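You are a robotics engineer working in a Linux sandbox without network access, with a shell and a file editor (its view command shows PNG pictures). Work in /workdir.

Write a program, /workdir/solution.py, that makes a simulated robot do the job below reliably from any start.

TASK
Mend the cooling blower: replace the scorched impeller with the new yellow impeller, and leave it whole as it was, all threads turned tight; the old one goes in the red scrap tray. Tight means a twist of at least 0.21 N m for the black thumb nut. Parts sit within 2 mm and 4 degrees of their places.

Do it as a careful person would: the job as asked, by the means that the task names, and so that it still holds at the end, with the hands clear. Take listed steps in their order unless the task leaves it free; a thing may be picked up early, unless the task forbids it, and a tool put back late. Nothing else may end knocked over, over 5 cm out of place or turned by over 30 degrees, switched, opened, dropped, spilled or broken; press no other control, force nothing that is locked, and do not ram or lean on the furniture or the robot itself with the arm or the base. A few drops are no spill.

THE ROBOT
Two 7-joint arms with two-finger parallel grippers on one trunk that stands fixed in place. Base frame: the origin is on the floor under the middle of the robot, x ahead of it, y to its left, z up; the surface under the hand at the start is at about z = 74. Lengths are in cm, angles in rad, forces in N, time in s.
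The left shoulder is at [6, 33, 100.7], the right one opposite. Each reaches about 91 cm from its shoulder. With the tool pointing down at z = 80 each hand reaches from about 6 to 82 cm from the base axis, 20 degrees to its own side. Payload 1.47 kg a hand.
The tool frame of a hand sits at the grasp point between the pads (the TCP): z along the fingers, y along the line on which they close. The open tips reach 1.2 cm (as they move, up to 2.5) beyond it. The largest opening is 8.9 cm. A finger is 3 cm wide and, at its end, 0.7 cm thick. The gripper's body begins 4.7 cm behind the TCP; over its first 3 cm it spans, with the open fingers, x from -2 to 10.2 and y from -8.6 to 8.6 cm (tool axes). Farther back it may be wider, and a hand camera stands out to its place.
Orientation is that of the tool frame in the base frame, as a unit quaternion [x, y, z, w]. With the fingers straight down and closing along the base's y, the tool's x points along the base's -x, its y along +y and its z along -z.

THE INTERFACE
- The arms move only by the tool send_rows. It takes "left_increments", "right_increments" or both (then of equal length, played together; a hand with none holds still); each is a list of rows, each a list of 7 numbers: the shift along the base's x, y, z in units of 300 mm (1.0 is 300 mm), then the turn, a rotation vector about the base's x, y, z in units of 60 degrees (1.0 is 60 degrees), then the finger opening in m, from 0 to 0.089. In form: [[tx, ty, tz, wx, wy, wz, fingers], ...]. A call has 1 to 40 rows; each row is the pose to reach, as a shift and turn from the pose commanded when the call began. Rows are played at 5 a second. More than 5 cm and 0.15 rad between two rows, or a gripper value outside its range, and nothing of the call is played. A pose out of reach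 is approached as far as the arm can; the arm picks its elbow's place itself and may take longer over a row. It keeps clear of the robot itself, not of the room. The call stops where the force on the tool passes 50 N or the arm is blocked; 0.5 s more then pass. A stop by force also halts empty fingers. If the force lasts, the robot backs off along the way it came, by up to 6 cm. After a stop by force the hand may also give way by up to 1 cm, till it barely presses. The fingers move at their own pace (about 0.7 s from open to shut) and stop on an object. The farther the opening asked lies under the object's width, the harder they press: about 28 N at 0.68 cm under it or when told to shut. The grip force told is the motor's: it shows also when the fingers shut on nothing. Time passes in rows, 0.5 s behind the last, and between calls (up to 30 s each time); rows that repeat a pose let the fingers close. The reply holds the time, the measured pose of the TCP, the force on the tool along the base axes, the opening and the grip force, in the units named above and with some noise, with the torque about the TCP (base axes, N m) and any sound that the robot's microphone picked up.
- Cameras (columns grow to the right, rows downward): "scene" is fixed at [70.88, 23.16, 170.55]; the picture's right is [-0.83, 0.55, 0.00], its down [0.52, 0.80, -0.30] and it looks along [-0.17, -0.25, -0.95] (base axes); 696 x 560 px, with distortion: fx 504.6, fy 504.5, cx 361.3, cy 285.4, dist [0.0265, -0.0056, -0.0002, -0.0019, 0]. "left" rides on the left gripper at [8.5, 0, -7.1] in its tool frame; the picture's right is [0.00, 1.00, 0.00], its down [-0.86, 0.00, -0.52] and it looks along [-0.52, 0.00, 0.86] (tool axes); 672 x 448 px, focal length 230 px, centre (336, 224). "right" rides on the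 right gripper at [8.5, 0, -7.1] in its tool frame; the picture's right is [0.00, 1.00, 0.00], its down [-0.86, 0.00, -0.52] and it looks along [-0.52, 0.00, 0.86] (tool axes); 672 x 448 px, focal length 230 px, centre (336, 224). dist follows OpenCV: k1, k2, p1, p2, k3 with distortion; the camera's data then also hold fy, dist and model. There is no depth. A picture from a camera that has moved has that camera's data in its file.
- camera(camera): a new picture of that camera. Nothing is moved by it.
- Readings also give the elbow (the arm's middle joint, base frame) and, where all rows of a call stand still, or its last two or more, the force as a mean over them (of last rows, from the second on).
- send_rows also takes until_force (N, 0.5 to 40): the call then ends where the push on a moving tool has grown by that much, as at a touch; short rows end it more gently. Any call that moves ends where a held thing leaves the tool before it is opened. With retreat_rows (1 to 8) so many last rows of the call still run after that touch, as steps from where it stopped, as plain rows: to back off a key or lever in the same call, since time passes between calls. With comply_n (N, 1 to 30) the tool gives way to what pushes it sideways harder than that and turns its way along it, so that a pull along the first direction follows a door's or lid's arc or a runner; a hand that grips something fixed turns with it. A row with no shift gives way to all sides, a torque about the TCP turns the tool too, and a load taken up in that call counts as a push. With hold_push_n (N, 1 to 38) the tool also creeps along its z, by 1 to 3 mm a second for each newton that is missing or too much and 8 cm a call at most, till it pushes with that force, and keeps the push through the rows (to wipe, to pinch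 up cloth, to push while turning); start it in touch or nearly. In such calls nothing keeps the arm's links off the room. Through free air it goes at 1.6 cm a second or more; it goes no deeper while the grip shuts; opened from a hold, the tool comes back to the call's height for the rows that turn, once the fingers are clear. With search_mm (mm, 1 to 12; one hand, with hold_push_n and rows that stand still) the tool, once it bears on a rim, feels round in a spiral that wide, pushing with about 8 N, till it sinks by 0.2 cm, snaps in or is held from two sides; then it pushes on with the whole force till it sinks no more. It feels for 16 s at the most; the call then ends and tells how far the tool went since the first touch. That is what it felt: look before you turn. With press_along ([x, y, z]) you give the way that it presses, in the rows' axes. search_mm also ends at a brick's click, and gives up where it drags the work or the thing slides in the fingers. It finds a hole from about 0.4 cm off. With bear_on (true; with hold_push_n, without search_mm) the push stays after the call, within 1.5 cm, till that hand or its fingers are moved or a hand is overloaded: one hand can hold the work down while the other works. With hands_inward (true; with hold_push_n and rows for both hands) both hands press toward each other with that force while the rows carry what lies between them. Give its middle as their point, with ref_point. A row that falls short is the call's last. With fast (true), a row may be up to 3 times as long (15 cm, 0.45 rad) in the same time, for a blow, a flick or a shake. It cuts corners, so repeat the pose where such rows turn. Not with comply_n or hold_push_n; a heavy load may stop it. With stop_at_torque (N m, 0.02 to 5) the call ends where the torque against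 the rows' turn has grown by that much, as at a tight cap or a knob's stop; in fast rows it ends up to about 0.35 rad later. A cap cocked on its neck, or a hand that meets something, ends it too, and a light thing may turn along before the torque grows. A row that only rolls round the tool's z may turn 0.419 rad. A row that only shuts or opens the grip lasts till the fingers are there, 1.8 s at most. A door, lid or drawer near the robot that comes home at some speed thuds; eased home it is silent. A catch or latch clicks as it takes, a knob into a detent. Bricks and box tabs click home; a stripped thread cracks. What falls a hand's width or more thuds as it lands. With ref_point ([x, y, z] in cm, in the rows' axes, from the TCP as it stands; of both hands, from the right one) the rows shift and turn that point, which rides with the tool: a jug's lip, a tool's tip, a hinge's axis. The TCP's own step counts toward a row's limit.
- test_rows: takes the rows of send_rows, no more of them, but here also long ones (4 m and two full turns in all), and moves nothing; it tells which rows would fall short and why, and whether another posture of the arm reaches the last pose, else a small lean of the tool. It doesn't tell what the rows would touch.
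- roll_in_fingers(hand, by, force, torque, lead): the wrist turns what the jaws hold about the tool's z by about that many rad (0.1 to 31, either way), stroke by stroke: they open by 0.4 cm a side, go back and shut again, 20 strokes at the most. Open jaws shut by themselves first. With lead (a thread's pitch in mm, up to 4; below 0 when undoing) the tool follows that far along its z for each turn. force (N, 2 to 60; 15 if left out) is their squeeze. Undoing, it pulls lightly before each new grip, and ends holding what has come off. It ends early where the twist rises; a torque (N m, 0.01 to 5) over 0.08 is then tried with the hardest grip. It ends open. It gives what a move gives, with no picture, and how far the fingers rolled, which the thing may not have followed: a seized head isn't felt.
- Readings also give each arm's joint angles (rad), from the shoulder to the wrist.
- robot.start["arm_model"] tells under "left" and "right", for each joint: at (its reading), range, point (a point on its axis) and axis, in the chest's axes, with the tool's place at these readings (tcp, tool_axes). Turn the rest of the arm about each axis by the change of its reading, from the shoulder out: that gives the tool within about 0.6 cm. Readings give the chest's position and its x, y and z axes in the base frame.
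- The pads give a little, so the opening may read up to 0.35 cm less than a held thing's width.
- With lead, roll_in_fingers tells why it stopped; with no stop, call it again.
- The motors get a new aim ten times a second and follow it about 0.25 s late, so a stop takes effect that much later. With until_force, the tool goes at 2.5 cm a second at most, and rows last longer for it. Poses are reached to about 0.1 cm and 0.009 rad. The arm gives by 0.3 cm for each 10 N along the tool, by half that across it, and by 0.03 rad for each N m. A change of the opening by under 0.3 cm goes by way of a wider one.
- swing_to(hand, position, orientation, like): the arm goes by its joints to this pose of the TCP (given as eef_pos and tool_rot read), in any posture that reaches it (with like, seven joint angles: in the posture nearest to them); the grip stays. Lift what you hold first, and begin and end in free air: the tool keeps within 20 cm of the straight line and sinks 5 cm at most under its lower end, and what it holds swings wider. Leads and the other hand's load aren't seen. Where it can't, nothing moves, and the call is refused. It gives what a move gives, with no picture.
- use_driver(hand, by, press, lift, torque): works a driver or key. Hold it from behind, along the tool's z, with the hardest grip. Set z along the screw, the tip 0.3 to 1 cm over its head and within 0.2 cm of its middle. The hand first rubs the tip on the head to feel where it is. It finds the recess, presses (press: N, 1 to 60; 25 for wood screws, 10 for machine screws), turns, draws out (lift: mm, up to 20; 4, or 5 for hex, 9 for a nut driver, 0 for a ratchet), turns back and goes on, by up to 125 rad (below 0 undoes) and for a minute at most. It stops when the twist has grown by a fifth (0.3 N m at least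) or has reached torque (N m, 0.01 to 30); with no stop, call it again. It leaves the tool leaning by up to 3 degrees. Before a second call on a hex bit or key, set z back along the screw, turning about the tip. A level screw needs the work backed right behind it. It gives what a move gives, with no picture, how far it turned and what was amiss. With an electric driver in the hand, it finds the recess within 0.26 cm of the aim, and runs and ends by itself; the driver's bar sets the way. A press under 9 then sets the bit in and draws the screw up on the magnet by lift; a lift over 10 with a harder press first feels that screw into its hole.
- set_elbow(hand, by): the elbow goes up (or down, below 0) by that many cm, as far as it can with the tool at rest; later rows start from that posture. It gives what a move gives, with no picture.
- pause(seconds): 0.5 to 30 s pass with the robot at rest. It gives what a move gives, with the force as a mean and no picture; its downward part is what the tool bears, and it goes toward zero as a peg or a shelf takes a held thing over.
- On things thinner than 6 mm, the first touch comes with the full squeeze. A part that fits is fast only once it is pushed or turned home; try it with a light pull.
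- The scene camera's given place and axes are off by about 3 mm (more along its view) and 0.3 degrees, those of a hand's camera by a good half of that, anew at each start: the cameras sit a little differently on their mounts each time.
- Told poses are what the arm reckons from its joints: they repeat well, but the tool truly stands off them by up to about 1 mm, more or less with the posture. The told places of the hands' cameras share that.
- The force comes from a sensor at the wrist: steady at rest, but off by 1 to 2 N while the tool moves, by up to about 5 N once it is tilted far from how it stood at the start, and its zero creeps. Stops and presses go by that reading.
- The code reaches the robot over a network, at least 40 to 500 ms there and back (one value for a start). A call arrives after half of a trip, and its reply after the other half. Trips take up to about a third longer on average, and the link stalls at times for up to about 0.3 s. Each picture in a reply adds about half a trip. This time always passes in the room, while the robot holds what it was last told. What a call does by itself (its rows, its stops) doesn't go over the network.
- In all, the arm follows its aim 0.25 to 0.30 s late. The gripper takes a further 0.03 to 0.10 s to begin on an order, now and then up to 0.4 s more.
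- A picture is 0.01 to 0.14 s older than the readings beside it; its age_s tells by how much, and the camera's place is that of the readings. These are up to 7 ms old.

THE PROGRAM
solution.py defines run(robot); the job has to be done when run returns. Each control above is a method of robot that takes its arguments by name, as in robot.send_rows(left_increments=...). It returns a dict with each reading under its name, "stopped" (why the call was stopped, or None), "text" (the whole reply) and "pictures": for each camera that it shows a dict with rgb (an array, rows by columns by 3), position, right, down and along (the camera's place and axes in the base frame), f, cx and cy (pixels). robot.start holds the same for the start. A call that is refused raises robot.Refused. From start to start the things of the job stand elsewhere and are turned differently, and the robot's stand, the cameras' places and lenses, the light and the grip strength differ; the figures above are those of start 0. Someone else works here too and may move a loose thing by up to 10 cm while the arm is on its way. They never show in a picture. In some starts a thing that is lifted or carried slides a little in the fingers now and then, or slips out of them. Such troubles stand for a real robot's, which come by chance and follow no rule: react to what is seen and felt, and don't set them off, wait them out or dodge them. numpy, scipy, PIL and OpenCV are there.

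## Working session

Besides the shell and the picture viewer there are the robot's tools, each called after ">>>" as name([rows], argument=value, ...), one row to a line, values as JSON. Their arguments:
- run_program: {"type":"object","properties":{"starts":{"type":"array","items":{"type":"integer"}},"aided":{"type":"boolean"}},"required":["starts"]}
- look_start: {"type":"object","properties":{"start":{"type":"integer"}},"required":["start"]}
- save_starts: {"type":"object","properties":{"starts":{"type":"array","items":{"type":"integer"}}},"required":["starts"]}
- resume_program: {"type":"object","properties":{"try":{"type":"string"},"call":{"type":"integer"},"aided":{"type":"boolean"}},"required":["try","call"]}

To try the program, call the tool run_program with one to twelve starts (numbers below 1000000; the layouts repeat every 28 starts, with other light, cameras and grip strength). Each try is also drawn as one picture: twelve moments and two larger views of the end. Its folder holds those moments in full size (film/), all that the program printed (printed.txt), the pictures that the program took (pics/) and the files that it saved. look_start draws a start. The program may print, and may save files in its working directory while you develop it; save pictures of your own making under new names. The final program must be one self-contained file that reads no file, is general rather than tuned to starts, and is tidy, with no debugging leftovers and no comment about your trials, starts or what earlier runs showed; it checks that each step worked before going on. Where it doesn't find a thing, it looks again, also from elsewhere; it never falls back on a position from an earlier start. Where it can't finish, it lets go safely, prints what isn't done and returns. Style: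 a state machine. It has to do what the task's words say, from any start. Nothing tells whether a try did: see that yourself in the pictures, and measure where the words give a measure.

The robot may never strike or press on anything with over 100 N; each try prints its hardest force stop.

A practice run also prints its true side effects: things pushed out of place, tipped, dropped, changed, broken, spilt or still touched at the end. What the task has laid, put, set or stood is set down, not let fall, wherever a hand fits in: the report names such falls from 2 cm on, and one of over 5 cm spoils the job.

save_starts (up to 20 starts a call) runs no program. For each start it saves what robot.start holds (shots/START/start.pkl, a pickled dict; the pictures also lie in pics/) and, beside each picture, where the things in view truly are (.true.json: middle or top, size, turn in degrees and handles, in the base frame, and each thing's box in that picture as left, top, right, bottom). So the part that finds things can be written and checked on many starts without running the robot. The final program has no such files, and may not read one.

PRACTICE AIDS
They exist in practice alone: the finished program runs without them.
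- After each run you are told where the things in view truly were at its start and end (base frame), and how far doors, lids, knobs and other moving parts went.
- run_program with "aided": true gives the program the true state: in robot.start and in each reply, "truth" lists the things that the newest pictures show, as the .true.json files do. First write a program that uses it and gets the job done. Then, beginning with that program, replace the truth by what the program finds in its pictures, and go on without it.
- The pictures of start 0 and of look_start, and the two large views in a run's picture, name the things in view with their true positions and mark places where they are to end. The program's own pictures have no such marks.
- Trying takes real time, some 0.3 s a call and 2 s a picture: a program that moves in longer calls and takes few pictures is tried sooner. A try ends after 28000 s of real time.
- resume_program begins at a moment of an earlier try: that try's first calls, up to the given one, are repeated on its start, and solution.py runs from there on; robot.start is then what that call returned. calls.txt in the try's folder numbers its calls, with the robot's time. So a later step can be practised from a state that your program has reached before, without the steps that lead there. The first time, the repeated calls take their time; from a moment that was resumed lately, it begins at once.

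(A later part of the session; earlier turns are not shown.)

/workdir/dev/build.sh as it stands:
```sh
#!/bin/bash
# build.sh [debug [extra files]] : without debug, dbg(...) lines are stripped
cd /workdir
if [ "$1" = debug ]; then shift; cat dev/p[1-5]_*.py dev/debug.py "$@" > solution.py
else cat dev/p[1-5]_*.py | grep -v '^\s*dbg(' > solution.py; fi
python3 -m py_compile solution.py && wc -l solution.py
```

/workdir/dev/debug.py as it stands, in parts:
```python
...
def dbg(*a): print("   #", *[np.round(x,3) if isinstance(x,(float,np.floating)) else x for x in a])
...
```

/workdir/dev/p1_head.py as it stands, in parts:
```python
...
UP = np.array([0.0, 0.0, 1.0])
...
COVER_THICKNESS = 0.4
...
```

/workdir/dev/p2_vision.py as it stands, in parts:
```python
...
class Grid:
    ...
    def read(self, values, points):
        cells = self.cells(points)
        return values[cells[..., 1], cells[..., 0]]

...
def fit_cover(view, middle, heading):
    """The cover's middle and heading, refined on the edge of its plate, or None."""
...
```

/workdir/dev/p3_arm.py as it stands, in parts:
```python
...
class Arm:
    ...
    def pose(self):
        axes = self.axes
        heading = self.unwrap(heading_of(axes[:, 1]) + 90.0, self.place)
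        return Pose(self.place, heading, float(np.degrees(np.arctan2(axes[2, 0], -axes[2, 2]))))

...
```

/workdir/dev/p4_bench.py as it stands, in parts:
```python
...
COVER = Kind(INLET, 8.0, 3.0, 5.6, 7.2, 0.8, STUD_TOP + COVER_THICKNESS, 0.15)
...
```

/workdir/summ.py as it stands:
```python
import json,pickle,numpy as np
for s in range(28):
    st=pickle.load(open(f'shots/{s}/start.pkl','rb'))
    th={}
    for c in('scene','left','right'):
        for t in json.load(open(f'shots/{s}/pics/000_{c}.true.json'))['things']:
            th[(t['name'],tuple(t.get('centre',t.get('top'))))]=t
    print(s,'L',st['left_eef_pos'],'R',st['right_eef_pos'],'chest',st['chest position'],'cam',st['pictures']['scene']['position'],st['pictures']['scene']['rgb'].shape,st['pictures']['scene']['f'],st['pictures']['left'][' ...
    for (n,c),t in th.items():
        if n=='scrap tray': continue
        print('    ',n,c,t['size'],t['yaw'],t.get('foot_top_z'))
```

```bash
cd /workdir && cat dev/p5_job.py | head -420
```

```text
# ------------------------------------------------------------------ the job

class State(Enum):
    FIND_BLOWER = auto()
    MEASURE_BLOWER = auto()
    NEXT_PART = auto()
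    UNSCREW = auto()
    LIFT_OFF = auto()
    SET_ASIDE = auto()
    SCRAP = auto()
    PICK_UP = auto()
    FIT = auto()
    START_THREAD = auto()
    TIGHTEN = auto()
    INSPECT = auto()
    DONE = auto()
    GIVE_UP = auto()


class Job:
    TIGHT = 0.30            # N m
    STROKE = 210.0          # of an upright hand on a nut
    LEANING_STROKE = 90.0
    LEANS = (0.0, 6.0, 9.0, 12.0, 15.0, 18.0, 22.0, 26.0, 30.0, 34.0, 38.0, 42.0, 46.0, 50.0, 55.0, 60.0)
    SWERVES = (0.0, 20.0, -20.0, 40.0, -40.0, 60.0, -60.0, 80.0, -80.0, 100.0, -100.0, 120.0, -120.0)
    MAX_TROUBLES = 8        # for one step

    def __init__(self, robot):
        self.robot = robot
        self.right = Arm(robot, "right", rest=np.array([27.0, 6.0, 9.0]))
        self.left = Arm(robot, "left", rest=np.array([27.0, 10.0, 9.0]))
        self.near_nut, self.far_nut = Part("near cover nut", NUT), Part("far cover nut", NUT)
        self.cover, self.shaft_nut = Part("cover", COVER), Part("shaft nut", NUT)
        self.old = Part("scorched impeller", OLD_IMPELLER)
        self.new = Part("yellow impeller", NEW_IMPELLER, fitted=False)
        outside_in = [self.near_nut, self.far_nut, self.cover, self.shaft_nut]
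        self.parts = outside_in + [self.old, self.new]
        self.steps = [("remove", part) for part in outside_in + [self.old]]
        self.steps += [("fit", part) for part in [self.new] + outside_in[::-1]]
        self.action = self.part = self.hold = None
        self.blower = self.heading = self.bench = self.tray = None
        self.troubles = 0

    def run(self):
        handlers = {State.FIND_BLOWER: self.find_blower, State.MEASURE_BLOWER: self.measure_blower,
                    State.NEXT_PART: self.next_part, State.UNSCREW: self.unscrew, State.LIFT_OFF: self.lift_off,
                    State.SET_ASIDE: self.set_aside, State.SCRAP: self.scrap, State.PICK_UP: self.pick_up,
                    State.FIT: self.fit, State.START_THREAD: self.start_thread, State.TIGHTEN: self.tighten,
                    State.INSPECT: self.inspect}
        state = State.FIND_BLOWER
        while state not in (State.DONE, State.GIVE_UP):
            try:
                state = handlers[state]()
            except (Trouble, self.robot.Refused) as trouble:
                state = self.recover(state, trouble)
        self.finish(state)

    def recover(self, state, trouble):
        """The state that follows one that went wrong."""
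        print(f"  {state.name}: {trouble}")
        self.troubles += 1
        if isinstance(trouble, Slipped):
            self.part.foot, self.hold = at_height(self.hold.foot, self.blower[2]), None
            state = State.PICK_UP
        return state if self.troubles < self.MAX_TROUBLES else State.GIVE_UP

    def finish(self, state):
        try:
            if self.hold:
                self.set_aside()
            self.withdraw(self.right)
            self.withdraw(self.left)
        except (Trouble, self.robot.Refused) as trouble:
            print(f"The hands are not clear: {trouble}")
        if state is State.DONE:
            print("The blower is mended.")
        else:
            left = ([(self.action, self.part)] if self.part else []) + self.steps
            print("Not done:", ", ".join(f"{action} the {part.name}" for action, part in left) or "the last check")

    # -------------------------------------------------------------- getting about

    def safe_height(self, hold=None):
        """The TCP's height at which the fingers and their load pass over the blower."""
        hang = -(Pose(UP, 0.0, hold.lean).axes @ hold.offset)[2] if hold else 2.8
        return (BENCH_ABOUT if self.blower is None else self.blower[2]) + BLOWER_TOP + 0.8 + hang

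    def withdraw(self, arm):
        if np.linalg.norm(arm.place - arm.rest.place) > 2.0:
            self.rise(arm)
            if arm.place[2] > arm.shoulder[2] and arm.reaches(replace(arm.rest, place=at_height(arm.place, arm.rest.place[2]))):
                arm.move(arm.pose.at_least(arm.rest.place[2]))
            arm.move(arm.rest)

    def rise(self, arm):
        below = self.safe_height(self.hold) - arm.place[2]
        if below > 0.3:
            arm.shift(below * UP, pace=1.5)

    def travel(self, arm, goal):
        """Up, across and down to a pose, with the other arm out of the way."""
        self.withdraw(self.left if arm is self.right else self.right)
        self.rise(arm)
        above = goal.at_least(self.safe_height(self.hold))
        arm.move(above)
        arm.raise_elbow()
        if above.place[2] > goal.place[2]:
            arm.move(goal, pace=2.0)

    def look_down(self, place, height, arm=None):
        """A view from a height straight over a place, or from as near there as an arm gets."""
        arm = arm or self.nearer_arm(place)
        heading = arm.bearing(place)
        for short in np.arange(0.0, 60.0, 2.0):
            for lean in (12.0, 18.0, 24.0, 30.0):
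                pose = Pose(at_height(place, self.blower[2] + height) - short * unit(heading), heading, lean)
                pose = replace(pose, place=pose.place - pose.axes @ Arm.CAMERA).at_least(self.safe_height(self.hold))
                if arm.reaches(pose):
                    if not self.hold:
                        arm.opening = Arm.OPEN if arm.place[2] > self.safe_height() - 0.5 else arm.opening
                    self.travel(arm, pose)
                    return arm.look()
        raise Trouble("no hand gets a view of that place")

    def nearer_arm(self, place):
        right, left = apart(place, self.right.shoulder), apart(place, self.left.shoulder)
        return self.right if right < max(left + 2.0, 78.0) else self.left

    def survey(self):
        """Look over the whole bench and note the bare mat, the tray and the new impeller."""
        views = [self.look_down(self.blower + turned(offset, self.heading), 42.0, self.right)
                 for offset in ((8.0, 2.0), (-14.0, 8.0))]
        views.append(View(self.robot.camera(camera="scene")["pictures"]["scene"]))
        self.bench = Bench(views, self.blower, self.heading)
        trays = [find_tray(views[k], self.blower + TRAY_RIM * UP, 35.0) for k in (1, 0, 2)]
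        self.tray = next((tray for tray in trays if tray is not None), self.tray)
        if not self.new.fitted:
            places = self.yellow_places(views, self.blower, 40.0)
            self.new.foot = places[0] if places else self.new.foot
        return views

    def yellow_places(self, views, near, within):
        """Where yellow impellers stand on the mat; the leaflet's drawings have no mat round them."""
        places = []
        for view in views:
            for middle in find_yellow(view, at_height(near, self.blower[2] + 1.2), within):
                foot = at_height(middle, self.blower[2])
                around = view.colours((foot + 5.5 * unit(np.arange(0.0, 360.0, 10.0)))[None])
                if is_green(around).mean() > 0.3 and self.bench.grid.read(self.bench.top, foot):
                    places.append(foot)
        return places

    def furnish(self, part, kept=()):
        """Bring the bench's obstacles up to date for handling a part."""
        others = [(other.outline(other.foot, other.heading), other.kind.height)
                  for other in self.parts if other is not part and other.foot is not None]
        leaving = None if part.foot is None else part.outline(part.foot, part.heading)
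        self.bench.furnish(self.tray, others + list(kept), leaving)

    # -------------------------------------------------------------- planning

    def stroke(self, hold):
        return self.LEANING_STROKE if hold.lean else self.STROKE

    def fitting_hold(self, part):
        """The most upright hold with which the right hand works on a part at its seat."""
        for lean in self.LEANS:
            hold = Hold.of(self.right, part.kind, lean)
            poses = [hold.pose(part.seat, self.seat_heading(part, hold, end)) for end in (-1, 1)]
            if all(self.right.reaches(pose.at_least(self.safe_height(hold))) for pose in poses):
                return hold
        raise Trouble(f"the {part.name} is out of reach")

    def seat_heading(self, part, hold, end=0):
        """The hand's heading at a part's seat; for a nut, at one end (-1 or 1) of a stroke."""
        if part.kind is COVER:
            return self.heading - hold.twist
        return self.right.bearing(part.seat) + (end * self.stroke(hold) / 2 if part.kind is NUT else 0.0)

    def clear_pose(self, part, hold, foot, heading=None, margin=0.3):
        """A pose that has a part at a place (and heading) with the hand clear of other things, or None."""
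        if heading is None:
            headings = [hold.arm.bearing(foot) + swerve for swerve in self.SWERVES]
        else:
            headings = [heading - hold.twist]
        for pose in (hold.pose(foot, heading) for heading in headings):
            if (hold.arm.reaches(pose) and hold.arm.reaches(pose.at_least(self.safe_height(hold)))
                    and self.bench.clearance(pose, part.kind.opening) > margin):
                return pose
        return None

    def choose_spot(self, part, hold):
        """A bare place (foot, heading, pose) to stand a part on, from which it can be fitted."""
        kept = []
        if part.kind is NUT and self.action == "remove" and self.cover.fitted:
            foot, heading, _ = self.choose_spot(self.cover, self.fitting_hold(self.cover))
            kept = [(self.cover.outline(foot, heading), COVER.height)]
        self.furnish(part, kept)
        bench, fitting = self.bench, self.fitting_hold(part)
        feet = bench.grid.points[::2, ::2][bench.room[::2, ::2] > min(part.kind.radius, 5.0)]
        least, ample = (2.0, 3.2) if part.kind is NUT else (0.7, 2.0)
        options = []
        for turn in np.arange(-90.0, 91.0, 15.0) if part.kind is COVER else [0.0]:
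            room = bench.grid.read(bench.room, part.outline(feet[:, None], self.heading + turn)).min(1)
            cost = apart(feet, part.seat) + 8.0 * np.maximum(ample - room, 0) + abs(turn) / 10.0
            options += [(cost[k], k, self.heading + turn) for k in np.flatnonzero(room > least)]
        for _, k, heading in sorted(options):
            keyed = heading if part.kind is COVER else None
            farther = feet[k] + 0.6 * unit(self.right.bearing(feet[k]))
            if apart(farther, self.right.shoulder) > self.right.span + self.right.wrist_aside + fitting.lean / 2:
                continue
            pose = self.clear_pose(part, fitting, farther, keyed, 1.0) and self.clear_pose(part, hold, feet[k], keyed, 1.0)
            if pose:
                return feet[k], heading, pose
        raise Trouble(f"there is no room for the {part.name}")

    def choose_grip(self, part):
        """The hold and pose for taking a loose part, and whether that hold will do for fitting it."""
        self.furnish(part)
        fitting = self.fitting_hold(part)
        for margin in (0.3, -0.5, -3.5):
            for hold in (fitting, replace(fitting, twist=90.0)):
                pose = self.clear_pose(part, hold, part.foot, part.heading if part.kind is COVER else None, margin)
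                if pose:
                    return hold, pose, True
            for lean in self.LEANS:
                for arm in (self.right, self.left):
                    hold = Hold.of(arm, part.kind, lean)
                    pose = self.clear_pose(part, hold, part.foot, None, margin)
                    if pose:
                        return replace(hold, twist=part.heading - pose.heading), pose, False
        raise Trouble(f"no hand gets at the {part.name}")

    # -------------------------------------------------------------- finding the blower

    def find_blower(self):
        """Find the blower roughly, then look at it from close by."""
        ahead = at_height(self.right.shoulder / 2 + self.left.shoulder / 2 + 55.0 * unit(0.0), BENCH_ABOUT)
        tops = (COVER_NUT_SEAT + NUT_HEIGHT) * UP
        self.withdraw(self.left)
        self.withdraw(self.right)
        self.blower = ahead
        found = find_blower(View(self.robot.camera(camera="scene")["pictures"]["scene"]), ahead + tops, 35.0)
        guess = found[0] if found else ahead + min(self.troubles, 1) * 14.0 * unit(90.0 * self.troubles)
        found = find_blower(self.look_down(guess, 40.0, self.right), at_height(guess, ahead[2]) + tops, 25.0)
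        if not found:
            raise Trouble("the blower is not in view")
        self.blower, self.heading = found[0] - tops, found[1]
        return State.MEASURE_BLOWER

    def measure_blower(self):
        """Place the studs exactly, and true the hand's camera on them."""
        arm, top = self.right, (COVER_NUT_SEAT + NUT_HEIGHT) * UP
        rings = sorted((self.blower + top + end * STUD_OFFSET * unit(self.heading) for end in (-1, 1)),
                       key=lambda ring: apart(ring, arm.shoulder))
        sightings = []
        for k, swerve, height in ((0, -100.0, 9.0), (0, -10.0, 5.0), (0, 100.0, 5.0), (None, 65.0, 9.0)):
            place = (self.blower + top if k is None else rings[k]) + height * UP
            self.travel(arm, Pose(place, arm.bearing(place) + swerve))
            view = arm.look()
            for index, ring in enumerate(rings):
                point = find_mark(view, BRASS_RING, ring, 2.0)
                if point is not None:
                    sightings.append((index, view.picture, view.project(point)))
        if min(sum(index == k for index, _, _ in sightings) for k in (0, 1)) < 2 or len(sightings) < 6:
            raise Trouble("the cover nuts are not seen clearly")

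        def misses(guess):
            pixels = [View(picture, guess[6:]).project(guess[3 * index:3 * index + 3]) - pixel
                      for index, picture, pixel in sightings]
            return np.r_[np.ravel(pixels) / 0.3, guess[6:9] / 0.2, guess[9:] / 0.004, (guess[2] - guess[5]) / 0.02]

        fit = least_squares(misses, np.r_[rings[0], rings[1], arm.mount], loss="soft_l1", x_scale="jac")
        near, far, arm.mount = fit.x[:3], fit.x[3:6], fit.x[6:]
        if abs(apart(near, far) - 2 * STUD_OFFSET) > 0.15:
            raise Trouble("the cover nuts are not as far apart as the studs")

        arm.opening = 1.5
        self.travel(arm, Pose(near + (tip_length(1.5) + 0.8) * UP, arm.bearing(near)))
        if not arm.shift(-1.6 * UP, pace=0.08, guard=3.0):
            raise Trouble("the cover nut is not felt where it was seen")
        error = arm.place[2] - tip_length(1.5) - near[2]
        arm.shift(0.8 * UP)
        arm.mount[:3] += error * View(sightings[0][1]).axes @ UP
        self.blower = at_height((near + far) / 2, near[2] + error) - top
        self.heading += wrap(2 * (heading_of(far - near) - self.heading)) / 2
        for part, place, height in ((self.near_nut, near, COVER_NUT_SEAT), (self.far_nut, far, COVER_NUT_SEAT),
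                                    (self.cover, self.blower, COVER_SEAT), (self.shaft_nut, self.blower, SHAFT_NUT_SEAT),
                                    (self.old, self.blower, IMPELLER_SEAT), (self.new, self.blower, IMPELLER_SEAT)):
            part.seat = at_height(place, self.blower[2] + height)
        dbg("measure", near, far, arm.mount, error, self.blower, self.heading, fit.fun)
        return State.NEXT_PART

    def next_part(self):
        self.troubles = 0
        if not self.steps:
            self.action = self.part = None
            return State.INSPECT
        self.action, self.part = self.steps.pop(0)
        print(f"{self.action} the {self.part.name}")
        if self.action == "fit":
            return State.PICK_UP
        return State.UNSCREW if self.part.kind is NUT else State.LIFT_OFF

    # -------------------------------------------------------------- taking apart

    def close_on(self, part, hold, foot):
        """From just over a part, bring the fingers down round it and shut them."""
        arm = hold.arm
        arm.align(at_height(foot, hold.foot[2]), hold.offset, 0.05)
        if arm.shift((foot[2] - hold.foot[2]) * UP, pace=0.3, guard=4.0) and hold.foot[2] > foot[2] + 0.3:
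            arm.shift(UP)
            raise Trouble(f"the fingers met something over the {part.name}")
        if abs(arm.grip(0.0) - part.kind.width) > 0.35:
            arm.release(part.kind.opening)
            raise Trouble(f"the fingers missed the {part.name}")

    def grip_nut(self, nut, end):
        """Take hold of a nut that is on its stud, at one end of a stroke."""
        arm, hold = self.right, self.fitting_hold(nut)
        self.rise(arm)
        arm.opening = NUT.opening
        self.travel(arm, hold.pose(nut.seat + 2.6 * UP, self.seat_heading(nut, hold, end)))
        return hold

    def turn_nut(self, hold, angle, rise, per_row=None, **options):
        """Turn the hand about the nut's stud; True if a stop ended the turn."""
        arm = hold.arm
        if hold.lean:
            options["ref_point"] = (arm.axes @ hold.offset).tolist()
        return arm.play(arm.turn_rows(angle, rise, per_row or (8.0 if hold.lean else 23.5)), **options)

    def regrip(self, hold, end, rise, squeeze):
        """Let go of the nut, swing back to an end of the stroke and take it again, rise over its seat."""
        arm, nut = hold.arm, self.part
        back = self.seat_heading(nut, hold, end) - arm.pose.heading
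        arm.held_width, arm.opening = None, NUT.opening
        arm.play([arm.row()])
        self.turn_nut(hold, back, 0.0)
        arm.align(nut.seat + rise * UP, hold.offset, 0.1)
        if abs(arm.grip(max(NUT.width - squeeze, 0.0)) - NUT.width) > 0.3:
            arm.release(NUT.opening)
            raise Trouble(f"the fingers missed the {nut.name}")

    def is_threaded(self, arm):
        """Try the held nut with a light pull."""
        return arm.shift(0.4 * UP, pace=0.08, guard=4.0)

    def unscrew(self):
        nut, arm = self.part, self.right
        self.survey()
        self.choose_spot(nut, self.fitting_hold(nut))
        hold = self.grip_nut(nut, -1)
        ring = find_mark(arm.look(), BRASS_RING, nut.seat + NUT_HEIGHT * UP, 1.0)
        if ring is None:
            raise Trouble(f"the {nut.name} is not on its stud")
        dbg("ring-seat", ring - nut.seat)
        if apart(ring, nut.seat) < 0.15:
            nut.seat[:2] = (nut.seat[:2] + ring[:2]) / 2
        self.close_on(nut, hold, nut.seat)
        stroke = self.stroke(hold)
        lead = PITCH * stroke / 360.0
        self.turn_nut(hold, 15.0, 0.0, per_row=3.0)
        self.turn_nut(hold, stroke - 15.0, lead)
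        for rise in np.arange(lead, 1.6 * THREAD_TOP, lead):
            self.regrip(hold, -1, min(rise, THREAD_TOP), 0.6)
            self.turn_nut(hold, stroke, lead)
            if rise + lead > 0.75 * THREAD_TOP and not self.is_threaded(arm):
                return self.carry_off(hold)
        arm.release(NUT.opening)
        raise Trouble(f"the {nut.name} does not come off")

    def lift_off(self):
        part, arm = self.part, self.right
        hold = self.fitting_hold(part)
        self.survey()
        if part is self.cover:
            self.choose_spot(part, hold)
        arm.opening = part.kind.opening
        self.travel(arm, hold.pose(part.seat + 2.8 * UP, self.seat_heading(part, hold)))
        self.close_on(part, hold, part.seat)
        return self.carry_off(hold)

    def carry_off(self, hold):
        """Draw the gripped part up and off its stud."""
        part, arm = self.part, hold.arm
        if arm.shift((part.seat[2] + part.kind.entry + 0.5 - hold.foot[2]) * UP, pace=0.3, guard=15.0):
            arm.shift((part.seat[2] - hold.foot[2]) * UP, pace=0.2, guard=5.0)
            arm.release(part.kind.opening)
            raise Trouble(f"the {part.name} sticks")
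        self.hold, arm.held_width, part.fitted = hold, part.kind.width, False
        return State.SCRAP if part is self.old else State.SET_ASIDE

    def set_down(self, foot, pose):
        """Lower the held part till it stands at a place, and let go."""
        part, hold, arm = self.part, self.hold, self.hold.arm
        self.travel(arm, pose.raised(4.5))
        touched = arm.shift(-3.0 * UP, pace=0.5, guard=4.0) or arm.shift(-2.3 * UP, pace=0.15, guard=3.0)
        if not touched or hold.foot[2] > foot[2] + 1.2:
            self.rise(arm)
            self.survey()
            raise Trouble(f"the {part.name} found no footing")
        part.foot = at_height(hold.foot, foot[2])
        self.hold = None
        arm.release(part.kind.opening)
        self.rise(arm)

    def set_aside(self):
        foot, self.part.heading, pose = self.choose_spot(self.part, self.hold)
        self.set_down(foot, pose)
        return State.PICK_UP if self.action == "fit" else State.NEXT_PART

    def scrap(self):
        hold, arm = self.hold, self.hold.arm
        if self.tray is None:
            self.survey()
            raise Trouble("the scrap tray is not in view")
        for _ in range(4):
            foot = at_height(self.tray.mean(0), self.blower[2] + TRAY_FLOOR)
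```

```bash
cd /workdir && cat dev/p5_job.py | tail -n +421; cat dev/debug.py
```

```text
            heading = arm.bearing(foot)
            self.travel(arm, hold.pose(foot - 9.0 * unit(heading) + 22.0 * UP, heading))
            self.tray = find_tray(arm.look(), at_height(foot, self.blower[2] + TRAY_RIM), 20.0)
            if self.tray is None:
                raise Trouble("the scrap tray is not where it was")
            if apart(self.tray.mean(0), foot) < 1.0:
                break
        foot = at_height(self.tray.mean(0), foot[2])
        self.furnish(self.old)
        pose = self.clear_pose(self.old, hold, foot)
        if not pose:
            raise Trouble("the hand does not get into the scrap tray")
        self.set_down(foot, pose)
        return State.NEXT_PART

    # -------------------------------------------------------------- putting together

    def sight(self, part, view, near, within):
        """Where a view shows a loose part, as (foot, heading), or None."""
        top = near + part.kind.height * UP
        if part.kind is COVER:
            found = find_cover(view, near + COVER_THICKNESS * UP, within)
            return found and (at_height(found[0], near[2]), found[1])
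        if part is self.new:
            places = self.yellow_places([view], near, within)
        else:
            taken = [view.slide(at_height(other.seat if other.fitted else other.foot, 0) + (
                (other.seat if other.fitted else other.foot)[2] + other.kind.height) * UP, top[2])
                for other in self.parts if other is not part and (other.fitted or other.foot is not None)]
            places = [point for _, point in spot_marks(view, part.kind.mark, top, within)[:12]
                      if all(apart(point, other) > 1.5 for other in taken)
                      and fit_mark(view, part.kind.mark, point) is not None]
        return (at_height(min(places, key=lambda place: apart(place, near)), near[2]), 0.0) if places else None

    def locate(self, part):
        """Find a loose part from straight above; gives that view and the part's mark in it."""
        for attempt in range(4):
            if part.foot is not None:
                view = self.look_down(part.foot, 23.0)
                found = self.sight(part, view, part.foot, 14.0)
                if found:
                    moved = apart(found[0], part.foot)
                    part.foot, part.heading = found
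                    mark = find_mark(view, part.kind.mark, part.foot + part.kind.height * UP, 1.2)
                    if moved < 4.0 and mark is not None:
                        return view, mark
                    if moved >= 4.0:
                        continue
            near = self.blower if part.foot is None else part.foot
            found = next(filter(None, (self.sight(part, view, near, 35.0) for view in self.survey())), None)
            if found:
                part.foot, part.heading = found
        raise Trouble(f"the {part.name} is not to be seen")

    def pick_up(self):
        part, kind = self.part, self.part.kind
        if part is self.new and self.troubles:
            self.survey()
        sightings = [self.locate(part)]
        part.foot = at_height(sightings[0][1], part.foot[2])
        hold, pose, fits = self.choose_grip(part)
        arm = hold.arm
        arm.opening = kind.opening
        self.travel(arm, pose.raised(4.0))
        view = arm.look()
        mark = find_mark(view, kind.mark, part.foot + kind.height * UP, 1.2)
        if mark is None:
            raise Trouble(f"the {part.name} is no longer where it was seen")
        top, miss = cross_sights(sightings + [(view, mark)])
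        dbg("pick", arm.side, hold.lean, pose.heading, fits, top, miss, mark, part.heading)
        if miss > 0.25:
            raise Trouble(f"the {part.name} has moved")
        on_bench = abs(top[2] - kind.height - self.blower[2]) < 0.25 or arm is self.left
        part.foot = view.slide(mark, self.blower[2] + kind.height if on_bench else top[2]) - kind.height * UP
        self.close_on(part, hold, part.foot)
        view = arm.look()
        mark = find_mark(view, kind.mark, part.foot + kind.height * UP, 0.8)
        if mark is None:
            arm.release(kind.opening)
            raise Trouble(f"the {part.name} is not seen between the fingers")
        dbg("held", (mark - kind.height * UP - arm.place) @ arm.axes - hold.offset)
        self.hold = replace(hold, offset=(mark - kind.height * UP - arm.place) @ arm.axes,
                            twist=part.heading - arm.pose.heading)
        arm.held_width, part.foot = kind.width, None
        if self.action == "fit" and fits:
            return State.FIT
        return State.SCRAP if part is self.old else State.SET_ASIDE

    def fit(self):
        """Bring the held part over its stud and lower it on."""
        part, kind, hold, arm = self.part, self.part.kind, self.hold, self.hold.arm
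        over = part.seat + (kind.entry + 1.2) * UP
        self.travel(arm, hold.pose(over, self.seat_heading(part, hold, 1)))
        view = arm.look()
        mark = find_mark(view, kind.mark, hold.foot + kind.height * UP, 1.0)
        dbg("slid", None if mark is None else mark - hold.foot)
        if kind is COVER:
            dbg("cover", fit_cover(view, hold.foot + COVER_THICKNESS * UP, self.heading), hold.foot, arm.pose.heading + hold.twist)
        if mark is None or apart(mark, hold.foot) > 0.06:
            return self.recover(State.SET_ASIDE, Trouble(f"the {part.name} has slid in the fingers"))
        arm.align(over - 0.8 * UP, hold.offset)
        arm.shift(-1.2 * UP, pace=0.08, guard=3.0)
        dbg("entry", hold.foot - part.seat)
        if hold.foot[2] - part.seat[2] > max(kind.engaged, kind.entry - 0.5):
            arm.play([arm.row()] * 3, hold_push_n=5.0, search_mm=3.0, press_along=[0.0, 0.0, -1.0])
            dbg("searched", hold.foot - part.seat)
        if kind is not NUT:
            arm.shift((part.seat[2] - 0.4 - hold.foot[2]) * UP, pace=0.15, guard=6.0)
        dbg("seated", hold.foot - part.seat)
        if hold.foot[2] - part.seat[2] > kind.engaged or apart(hold.foot, part.seat) > 0.35:
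            self.rise(arm)
            return self.recover(State.SET_ASIDE, Trouble(f"the {part.name} does not go on"))
        if kind is NUT:
            return State.START_THREAD
        self.hold, part.fitted = None, True
        arm.release(kind.opening)
        arm.shift(3.0 * UP)
        mark = find_mark(arm.look(), kind.mark, part.seat + kind.height * UP, 1.0)
        dbg("fitted", None if mark is None else mark - part.seat)
        return State.NEXT_PART

    def start_thread(self):
        """Turn the nut under a light push until a pull shows that its thread has taken."""
        nut, hold, arm = self.part, self.hold, self.hold.arm
        stroke = self.stroke(hold)
        for _ in range(int(540.0 / stroke) + 1):
            self.turn_nut(hold, -stroke, 0.0, per_row=8.0, hold_push_n=3.0, press_along=[0.0, 0.0, -1.0])
            dbg("started", hold.foot - nut.seat)
            if self.is_threaded(arm):
                self.hold, arm.held_width, nut.fitted = None, None, True
                return State.TIGHTEN
            arm.shift(-0.8 * UP, pace=0.08, guard=3.0)
            if hold.foot[2] - nut.seat[2] > NUT.engaged:
                break
            self.regrip(hold, 1, hold.foot[2] - nut.seat[2], 0.6)
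        arm.held_width = NUT.width
        return self.recover(State.SET_ASIDE, Trouble(f"the thread of the {nut.name} does not take"))

    def tighten(self):
        nut, arm = self.part, self.right
        hold = self.fitting_hold(nut)
        stroke = self.stroke(hold)
        lead = PITCH * stroke / 360.0
        for rise in np.arange(THREAD_TOP - lead, -0.5, -lead):
            self.regrip(hold, 1, max(rise, 0.0), 0.35)
            if self.turn_nut(hold, -stroke, -lead if rise > 0 else 0.0, stop_at_torque=0.12) and rise < 0.35:
                break
        self.regrip(hold, 1, 0.0, NUT.width)
        for k in range(40):
            self.turn_nut(hold, -2.0, 0.0)
            if arm.reading("torque")[2] > self.TIGHT + 0.1 * (3 - len(self.steps)) * (len(self.steps) < 3):
                break
        arm.release(NUT.opening)
        arm.shift(2.0 * UP)
        ring = find_mark(arm.look(), BRASS_RING, nut.seat + NUT_HEIGHT * UP, 1.0)
        dbg("tight", None if ring is None else ring - nut.seat)
        return State.NEXT_PART

    def inspect(self):
        self.survey()
        return State.DONE


def run(robot):
    Job(robot).run()


# ---- development logging
np.set_printoptions(precision=3, suppress=True, linewidth=220)
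def dbg(*a): print("   #", *[np.round(x,3) if isinstance(x,(float,np.floating)) else x for x in a])
class Logged:
    def __init__(s, r): s.r=r; s.start=r.start; s.Refused=r.Refused; s.n=0; s.seen={}
    def __getattr__(s, name):
        def call(**k):
            s.n+=1
            l=getattr(s.r,name)(**k)
            if name=='camera':
                print(f"   {s.n} camera {k['camera']} t={l['time_s']:.0f}")
                now={(t['name'],tuple(t['centre']),t['yaw'],t['tilt']) for t in l.get('truth',[]) if 'centre' in t and any(x in t['name'] for x in ('thumb','impel','cover','tray','leaflet'))}
                for t in sorted(now):
                    if t not in s.seen: print("      truth",*t); s.seen[t]=1
                return l
            d='left' if 'left_increments' in k or k.get('hand')=='left' else 'right'
            A=Rotation.from_quat(l[d+'_tool_rot']).as_matrix()
            o={a:(np.round(b,1).tolist() if isinstance(b,list) else b) for a,b in k.items() if 'increments' not in a and a not in('ref_point','press_along')}
            extra=[x for x in l['text'].split('\n') if not x.startswith(('left','right','chest','time_s','stopped'))]
            print(f"   {s.n} {d[0]} {name if name!='send_rows' else len(k[d+'_increments'])} t={l['time_s']:.0f} p={l[d+'_eef_pos']} h={heading_of(A[:,1])+90:.1f} F={l[d+'_contact_force']} T={l[d+'_torque']} w={l[d+'_grip_width']} g={l[d+'_gripper_force']} j3={l[d+'_joint angles'][2]:.1f} {o or ''} {('STOP '+l['stopped'][:150]) if l['stopped'] else ''} {('EXTRA '+str(extra)) if extra else ''}")
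            return l
        return call
def run(robot):
    Job(Logged(robot)).run()
```

```bash
cd /workdir && python3 - <<'E'
import re
s=open('dev/p5_job.py').read()
s=s.replace('''        if kind is COVER:
            dbg("cover", fit_cover(view, hold.foot + COVER_THICKNESS * UP, self.heading), hold.foot, arm.pose.heading + hold.twist)
''','''        dbg("cover", kind is COVER and fit_cover(view, hold.foot + COVER_THICKNESS * UP, self.heading), hold.foot, arm.pose.heading + hold.twist)
''')
open('dev/p5_job.py','w').write(s)
E
dev/build.sh debug; python3 summ.py | head -40
```

```text
1222 solution.py
0 L [43.56, 15.6, 105.42] R [35.24, -16.98, 110.01] chest [-0.01, 0.01, 100.7] cam [ 70.88  23.16 170.55] (560, 696, 3) 504.6 230.0
     yellow impeller (76.4, 5.2, 75.6) [6.8, 6.8, 3.2] 87.0 [74.0, 77.2]
     blower cover (61.5, -3.1, 82.9) [16.0, 10.5, 3.0] 180.0 [81.4, 84.4]
     black thumb nut (61.5, -3.0, 82.9) [2.8, 2.8, 1.5] 180.0 [82.2, 83.7]
     black thumb nut (68.3, -3.0, 82.5) [2.8, 2.8, 1.5] 180.0 [81.8, 83.3]
     black thumb nut (54.7, -3.0, 82.5) [2.8, 2.8, 1.5] 180.0 [81.8, 83.3]
     scorched impeller (61.5, -3.0, 80.6) [6.8, 6.8, 3.2] 180.0 [79.0, 82.2]
     red scrap tray (43.8, -1.5, 75.8) [11.0, 14.0, 3.6] 180.0 [74.0, 77.6]
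     leaflet (64.5, -29.5, 87.3) [42.0, 19.3, 26.5] -173.0 [74.0, 100.5]
1 L [43.01, 17.14, 107.25] R [42.12, -19.12, 104.71] chest [0.01, -0.01, 100.71] cam [ 77.72  23.34 168.62] (560, 696, 3) 548.9 230.0
     yellow impeller (75.1, 5.2, 75.6) [6.8, 6.8, 3.2] -158.0 [74.0, 77.2]
     blower cover (61.5, -3.1, 82.9) [16.0, 10.5, 3.0] 180.0 [81.4, 84.4]
     black thumb nut (61.5, -3.0, 82.9) [2.8, 2.8, 1.5] 180.0 [82.2, 83.7]
     black thumb nut (68.3, -3.0, 82.5) [2.8, 2.8, 1.5] 180.0 [81.8, 83.3]
     black thumb nut (54.7, -3.0, 82.5) [2.8, 2.8, 1.5] 180.0 [81.8, 83.3]
     scorched impeller (61.5, -3.0, 80.6) [6.8, 6.8, 3.2] 180.0 [79.0, 82.2]
     leaflet (65.6, -24.9, 87.3) [42.0, 19.3, 26.5] 179.0 [74.0, 100.5]
     red scrap tray (43.8, -1.5, 75.8) [11.0, 14.0, 3.6] 180.0 [74.0, 77.6]
2 L [44.32, 13.52, 105.8] R [39.23, -31.41, 109.57] chest [0.01, -0.01, 100.7] cam [ 55.33   9.31 171.51] (560, 696, 3) 765.9 230.0
     yellow impeller (79.1, -10.9, 75.6) [6.8, 6.8, 3.2] -137.0 [74.0, 77.2]
     blower cover (66.5, -13.1, 82.9) [16.0, 10.5, 3.0] 180.0 [81.4, 84.4]
     black thumb nut (66.5, -13.0, 82.9) [2.8, 2.8, 1.5] 180.0 [82.2, 83.7]
     black thumb nut (73.3, -13.0, 82.5) [2.8, 2.8, 1.5] 180.0 [81.8, 83.3]
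     black thumb nut (59.7, -13.0, 82.5) [2.8, 2.8, 1.5] 180.0 [81.8, 83.3]
     scorched impeller (66.5, -13.0, 80.6) [6.8, 6.8, 3.2] 180.0 [79.0, 82.2]
     leaflet (63.2, -39.6, 87.3) [42.0, 19.3, 26.5] -168.0 [74.0, 100.5]
     red scrap tray (48.8, -11.5, 75.8) [11.0, 14.0, 3.6] 180.0 [74.0, 77.6]
3 L [37.52, 11.39, 110.89] R [43.34, -16.3, 103.01] chest [-0.01, 0.0, 100.7] cam [ 68.85  25.29 165.39] (560, 696, 3) 729.2 230.0
     yellow impeller (74.0, -6.3, 75.6) [6.8, 6.8, 3.2] 34.0 [74.0, 77.2]
     blower cover (61.5, -3.0, 82.9) [16.0, 10.5, 3.0] 180.0 [81.4, 84.4]
     black thumb nut (61.5, -3.0, 82.9) [2.8, 2.8, 1.5] -180.0 [82.2, 83.7]
     black thumb nut (68.3, -3.0, 82.5) [2.8, 2.8, 1.5] -180.0 [81.8, 83.3]
     black thumb nut (54.7, -3.0, 82.5) [2.8, 2.8, 1.5] -180.0 [81.8, 83.3]
     scorched impeller (61.5, -3.0, 80.6) [6.8, 6.8, 3.2] -180.0 [79.0, 82.2]
     red scrap tray (43.8, -1.5, 75.8) [11.0, 14.0, 3.6] 180.0 [74.0, 77.6]
     leaflet (63.2, -33.8, 87.3) [42.0, 19.3, 26.5] -170.0 [74.0, 100.5]
4 L [36.36, 14.57, 108.76] R [36.67, -13.67, 110.77] chest [-0.01, 0.01, 100.72] cam [ 71.81  22.94 170.23] (560, 696, 3) 579.9 230.0
     yellow impeller (74.8, -1.9, 75.6) [6.8, 6.8, 3.2] 171.0 [74.0, 77.2]
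     blower cover (56.5, -3.1, 82.9) [16.0, 10.5, 3.0] 180.0 [81.4, 84.4]
     black thumb nut (56.5, -3.0, 82.9) [2.8, 2.8, 1.5] 180.0 [82.2, 83.7]
Traceback (most recent call last):
  File "/workdir/summ.py", line 11, in <module>
    print('    ',n,c,t['size'],t['yaw'],t.get('foot_top_z'))
    ~~~~~^^^^^^^^^^^^^^^^^^^^^^^^^^^^^^^^^^^^^^^^^^^^^^^^^^^
BrokenPipeError: [Errno 32] Broken pipe
```

>>> run_program(starts=[5], aided=true)

```text
start 5: the program crashed; ended at 15 s after 6 calls; force stops 0; side effects: none; picture: runs/007_start5/film.png
truly, at the start (base frame, cm): yellow impeller middle [58.4, -1.0, 75.6], turned -9.0 degrees; blower cover middle [61.5, -13.1, 82.9], turned 180.0 degrees; black thumb nut middle [61.5, -13.0, 82.9], turned 180.0 degrees; black thumb nut middle [68.3, -13.0, 82.5], turned 180.0 degrees; black thumb nut middle [54.7, -13.0, 82.5], turned 180.0 degrees; scorched impeller middle [61.5, -13.0, 80.6], turned 180.0 degrees; scrap tray top [43.8, -11.5, 74.4], turned 180.0 degrees; red scrap tray middle [43.8, -11.5, 75.8], turned 180.0 degrees; leaflet middle [60.1, -41.7, 87.3], turned -176.0 degrees
truly, at the end (base frame, cm): yellow impeller middle [58.4, -1.0, 75.6], turned -9.0 degrees; blower cover middle [61.5, -13.1, 82.9], turned 180.0 degrees; black thumb nut middle [61.5, -13.0, 82.9], turned 180.0 degrees; black thumb nut middle [68.3, -13.0, 82.5], turned 180.0 degrees; black thumb nut middle [54.7, -13.0, 82.5], turned 180.0 degrees; scorched impeller middle [61.5, -13.0, 80.6], turned 180.0 degrees; scrap tray top [43.8, -11.5, 74.4], turned 180.0 degrees; red scrap tray middle [43.8, -11.5, 75.8], turned 180.0 degrees; leaflet middle [60.1, -41.7, 87.3], turned -176.0 degrees
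   1 l 1 t=1 p=[38.69, 5.49, 109.7] h=180.0 F=[0.2, 0.4, -0.7] T=[-0.06, 0.03, 0.01] w=8.89 g=0.1 j3=0.1   
   2 l 24 t=7 p=[33.99, 36.54, 109.67] h=-14.3 F=[0.5, 0.2, -0.2] T=[-0.03, 0.08, 0.01] w=8.89 g=0.0 j3=0.0   
   3 l 5 t=8 p=[33.0, 43.06, 109.68] h=20.6 F=[0.8, -0.1, -0.6] T=[0.02, 0.09, 0.0] w=8.89 g=0.0 j3=0.0   
   4 r 1 t=9 p=[40.04, -23.2, 109.67] h=180.0 F=[0.2, 0.1, -0.2] T=[-0.01, 0.02, 0.0] w=8.89 g=0.0 j3=-0.7   
   5 r 24 t=15 p=[32.99, -26.95, 109.68] h=12.5 F=[0.3, 0.0, 0.0] T=[0.01, 0.03, 0.01] w=8.89 g=0.0 j3=-0.2   
Traceback (most recent call last):
  File "solution.py", line 1222, in run
    Job(Logged(robot)).run()
    ~~~~~~~~~~~~~~~~~~~~~~^^
  File "solution.py", line 666, in run
    state = handlers[state]()
  File "solution.py", line 856, in find_blower
    found = find_blower(View(self.robot.camera(camera="scene")["pictures"]["scene"]), ahead + tops, 35.0)
                             ~~~~~~~~~~~~~~~~~^^^^^^^^^^^^^^^^
  File "solution.py", line 1209, in call
    print(f"   {s.n} camera {k['camera']} t={l['time_s']:.0f}")
                                             ~^^^^^^^^^^
KeyError: 'time_s'
```

```bash
cd /workdir && sed -i "s/ t={l\['time_s'\]:.0f}\")$/\")/" dev/debug.py && grep -n 'camera' dev/debug.py && dev/build.sh debug
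```

```text
12:            if name=='camera':
13:                print(f"   {s.n} camera {k['camera']}")
1222 solution.py
```

>>> run_program(starts=[5,11], aided=true)

```text
start 5: the program ran to its end; ended at 931 s after 591 calls; force stops 0; side effects: none; picture: runs/008_start5/film.png
truly, at the start (base frame, cm): yellow impeller middle [58.4, -1.0, 75.6], turned -9.0 degrees; blower cover middle [61.5, -13.1, 82.9], turned 180.0 degrees; black thumb nut middle [61.5, -13.0, 82.9], turned 180.0 degrees; black thumb nut middle [68.3, -13.0, 82.5], turned 180.0 degrees; black thumb nut middle [54.7, -13.0, 82.5], turned 180.0 degrees; scorched impeller middle [61.5, -13.0, 80.6], turned 180.0 degrees; scrap tray top [43.8, -11.5, 74.4], turned 180.0 degrees; red scrap tray middle [43.8, -11.5, 75.8], turned 180.0 degrees; leaflet middle [60.1, -41.7, 87.3], turned -176.0 degrees
truly, at the end (base frame, cm): yellow impeller middle [61.5, -13.0, 80.6], turned -21.0 degrees; blower cover middle [61.6, -13.0, 82.9], turned 180.0 degrees; black thumb nut middle [61.5, -13.0, 82.9], turned -58.0 degrees; black thumb nut middle [66.2, -7.5, 75.5], turned 16.0 degrees; black thumb nut middle [50.3, 0.6, 74.7], turned -117.0 degrees; scorched impeller middle [43.8, -11.5, 76.0], turned -163.0 degrees; scrap tray top [43.8, -11.5, 74.4], turned 180.0 degrees; red scrap tray middle [43.8, -11.5, 75.8], turned 180.0 degrees; leaflet middle [60.1, -41.7, 87.3], turned -176.0 degrees
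  555 r 10 t=888 p=[61.91, -4.89, 88.29] h=27.0 F=[-0.4, -0.2, -1.2] T=[0.04, -0.09, -0.01] w=8.89 g=0.1 j3=0.2   
   556 camera right
   557 r 7 t=890 p=[62.98, -13.18, 107.42] h=19.2 F=[-0.3, 0.6, -0.6] T=[-0.05, -0.05, -0.03] w=8.89 g=0.1 j3=0.2   
   558 camera right
   559 r 8 t=893 p=[41.87, -8.89, 107.32] h=33.8 F=[0.2, 0.0, -0.7] T=[0.02, 0.02, 0.0] w=8.89 g=0.0 j3=0.3   
   560 camera right
   561 camera scene
  PICK_UP: the far cover nut is not to be seen
   562 r 10 t=896 p=[61.86, -4.82, 88.45] h=27.0 F=[-0.2, -0.1, -0.5] T=[0.05, -0.04, 0.0] w=8.89 g=0.2 j3=0.2   
   563 camera right
   564 r 7 t=898 p=[63.04, -13.24, 107.27] h=19.1 F=[-0.5, -0.1, -0.9] T=[0.04, -0.1, -0.01] w=8.89 g=0.1 j3=0.2   
   565 camera right
   566 r 8 t=901 p=[41.78, -8.8, 107.36] h=33.8 F=[-0.2, -0.2, -1.1] T=[0.06, -0.06, -0.01] w=8.89 g=0.0 j3=0.3   
   567 camera right
   568 camera scene
   569 r 10 t=904 p=[61.94, -4.81, 88.36] h=26.6 F=[-0.6, -0.1, -1.0] T=[0.04, -0.1, -0.01] w=8.89 g=0.0 j3=0.2   
   570 camera right
   571 r 7 t=907 p=[63.01, -13.28, 107.3] h=19.3 F=[-0.3, -0.1, -0.8] T=[0.03, -0.06, -0.02] w=8.89 g=0.0 j3=0.2   
   572 camera right
   573 r 8 t=910 p=[41.81, -8.8, 107.31] h=34.0 F=[-0.2, -0.1, -1.0] T=[0.03, -0.05, 0.0] w=8.89 g=0.1 j3=0.3   
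   574 camera right
   575 camera scene
   576 r 10 t=914 p=[61.91, -4.87, 88.47] h=26.8 F=[-0.6, 0.1, -1.1] T=[0.01, -0.12, -0.03] w=8.89 g=0.2 j3=0.2   
   577 camera right
   578 r 7 t=916 p=[62.95, -13.25, 107.3] h=19.2 F=[-0.1, -0.1, -1.3] T=[0.04, -0.05, -0.02] w=8.89 g=0.0 j3=0.2   
   579 camera right
   580 r 8 t=919 p=[41.78, -8.8, 107.38] h=33.8 F=[0.1, -0.1, -0.8] T=[0.04, 0.0, 0.0] w=8.89 g=0.1 j3=0.3   
   581 camera right
   582 camera scene
   583 r 10 t=922 p=[61.96, -4.81, 88.34] h=26.9 F=[-0.2, 0.0, -1.0] T=[0.03, -0.05, -0.01] w=8.89 g=0.1 j3=0.2   
   584 camera right
   585 r 7 t=924 p=[63.04, -13.29, 107.36] h=19.3 F=[-0.3, 0.1, -1.6] T=[0.01, -0.09, -0.02] w=8.89 g=0.1 j3=0.2   
   586 camera right
   587 r 8 t=928 p=[41.87, -8.69, 107.26] h=33.6 F=[-0.1, -0.1, -0.8] T=[0.04, -0.03, -0.01] w=8.89 g=0.0 j3=0.3   
   588 camera right
   589 camera scene
  PICK_UP: the far cover nut is not to be seen
   590 r 1 t=929 p=[41.82, -8.84, 109.7] h=33.6 F=[-0.2, -0.1, -1.1] T=[0.04, -0.06, -0.01] w=8.89 g=0.0 j3=0.3   
   591 r 7 t=931 p=[32.99, -26.92, 109.75] h=12.5 F=[0.0, -0.2, -0.8] T=[0.03, 0.02, -0.01] w=8.89 g=0.0 j3=0.1   
Not done: fit the far cover nut, fit the near cover nut

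start 11: the program ran to its end; ended at 842 s after 453 calls; force stops 0; side effects: none; picture: runs/008_start11/film.png
truly, at the start (base frame, cm): yellow impeller middle [51.8, -0.6, 75.6], turned 107.0 degrees; blower cover middle [56.5, -13.0, 82.9], turned 180.0 degrees; black thumb nut middle [56.5, -13.0, 82.9], turned -180.0 degrees; black thumb nut middle [63.3, -13.0, 82.5], turned -180.0 degrees; black thumb nut middle [49.7, -13.0, 82.5], turned -180.0 degrees; scorched impeller middle [56.5, -13.0, 80.6], turned -180.0 degrees; scrap tray top [38.8, -11.5, 74.4], turned 180.0 degrees; leaflet middle [58.4, -46.5, 87.3], turned 180.0 degrees; red scrap tray middle [38.8, -11.5, 75.8], turned 180.0 degrees
truly, at the end (base frame, cm): yellow impeller middle [56.5, -13.0, 80.6], turned 93.0 degrees; blower cover middle [65.2, -26.7, 75.5], turned -180.0 degrees; black thumb nut middle [65.4, -1.7, 74.7], turned -125.0 degrees; black thumb nut middle [70.0, -12.9, 74.7], turned 161.0 degrees; black thumb nut middle [45.3, -23.4, 74.7], turned 173.0 degrees; scorched impeller middle [38.8, -11.5, 76.0], turned -168.0 degrees; scrap tray top [38.8, -11.5, 74.4], turned 180.0 degrees; red scrap tray middle [38.8, -11.5, 75.8], turned 180.0 degrees; leaflet middle [58.4, -46.5, 87.3], turned 180.0 degrees
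t=805 p=[65.39, -1.79, 88.13] h=28.0 F=[0.4, -0.7, 1.0] T=[0.11, 0.05, -0.01] w=3.96 g=0.1 j3=0.1   
   436 r 4 t=807 p=[65.42, -1.85, 80.86] h=28.0 F=[0.5, -0.5, 0.4] T=[0.09, 0.07, 0.0] w=3.96 g=0.1 j3=0.1   
   437 camera right
   # pick right 0.0 27.712 True [65.375 -1.822 75.656] 0.005 [65.325 -1.855 75.57 ] 0.0
   438 r 1 t=808 p=[65.34, -1.83, 80.88] h=28.0 F=[0.5, -0.7, 0.5] T=[0.1, 0.08, 0.0] w=3.96 g=0.1 j3=0.1   
   439 r 14 t=812 p=[65.31, -1.86, 76.79] h=28.0 F=[0.7, -0.5, 0.7] T=[0.1, 0.1, 0.0] w=3.96 g=0.0 j3=0.1 {'until_force': 4.0}  
   440 r 1 t=813 p=[65.32, -1.86, 76.83] h=27.5 F=[0.7, -0.7, 0.6] T=[0.08, 0.09, 0.0] w=2.76 g=25.2 j3=0.1   
   441 camera right
      truth black thumb nut (65.3, -1.8, 74.8) -125.0 0
   # held [-0.085  0.001 -0.031]
   442 r 8 t=816 p=[65.3, -1.87, 88.03] h=27.5 F=[0.6, -0.6, 0.0] T=[0.09, 0.08, 0.0] w=2.76 g=25.0 j3=0.1   
   443 r 15 t=820 p=[56.47, -12.97, 88.06] h=126.7 F=[0.1, -0.5, 0.0] T=[0.07, 0.07, 0.01] w=2.76 g=24.9 j3=0.4   
   444 r 1 t=821 p=[56.36, -12.95, 87.41] h=126.7 F=[0.8, -0.8, 0.3] T=[0.13, 0.11, 0.0] w=2.76 g=24.8 j3=0.4   
   445 camera right
      truth black thumb nut (56.3, -12.9, 85.3) -26.0 0
   # slid [-0.122  0.078  1.46 ]
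   # cover False [ 56.414 -13.013  84.691] 99.121
  SET_ASIDE: the shaft nut has slid in the fingers
   446 r 1 t=822 p=[56.4, -13.03, 88.04] h=126.6 F=[0.6, -0.6, 0.1] T=[0.09, 0.09, 0.0] w=2.76 g=24.8 j3=0.4   
   447 r 15 t=826 p=[65.33, -1.77, 88.05] h=27.7 F=[0.4, -0.7, 0.3] T=[0.1, 0.06, 0.0] w=2.76 g=24.5 j3=0.1   
   448 r 4 t=828 p=[65.4, -1.8, 81.38] h=27.7 F=[0.5, -0.3, 0.7] T=[0.06, 0.06, 0.0] w=2.76 g=25.2 j3=0.1   
   449 r 7 t=830 p=[65.39, -1.81, 78.32] h=27.7 F=[0.4, -0.4, 0.5] T=[0.08, 0.06, 0.0] w=2.76 g=24.8 j3=0.1 {'until_force': 4.0}  
   450 r 16 t=834 p=[65.36, -1.8, 76.83] h=27.7 F=[0.6, -0.5, 0.8] T=[0.08, 0.08, 0.0] w=2.76 g=25.3 j3=0.1 {'until_force': 3.0} STOP stopped in row 12 (right hand): the force on the tool changed by as much as was asked; the commanded pose now lies on the row's line, as far along as  
   451 r 1 t=835 p=[65.35, -1.8, 76.82] h=27.7 F=[0.6, -0.5, 0.7] T=[0.08, 0.08, 0.0] w=3.96 g=0.1 j3=0.1   
   452 r 8 t=837 p=[65.35, -1.82, 88.16] h=27.7 F=[0.6, -0.7, 0.3] T=[0.11, 0.09, -0.01] w=3.96 g=0.1 j3=0.1   
   453 r 16 t=841 p=[33.0, -27.04, 109.64] h=12.6 F=[0.6, -0.5, 0.4] T=[0.08, 0.08, -0.01] w=3.96 g=0.0 j3=-0.0   
Not done: fit the shaft nut, fit the cover, fit the far cover nut, fit the near cover nut
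```

```bash
nproc
```

```text
2
```

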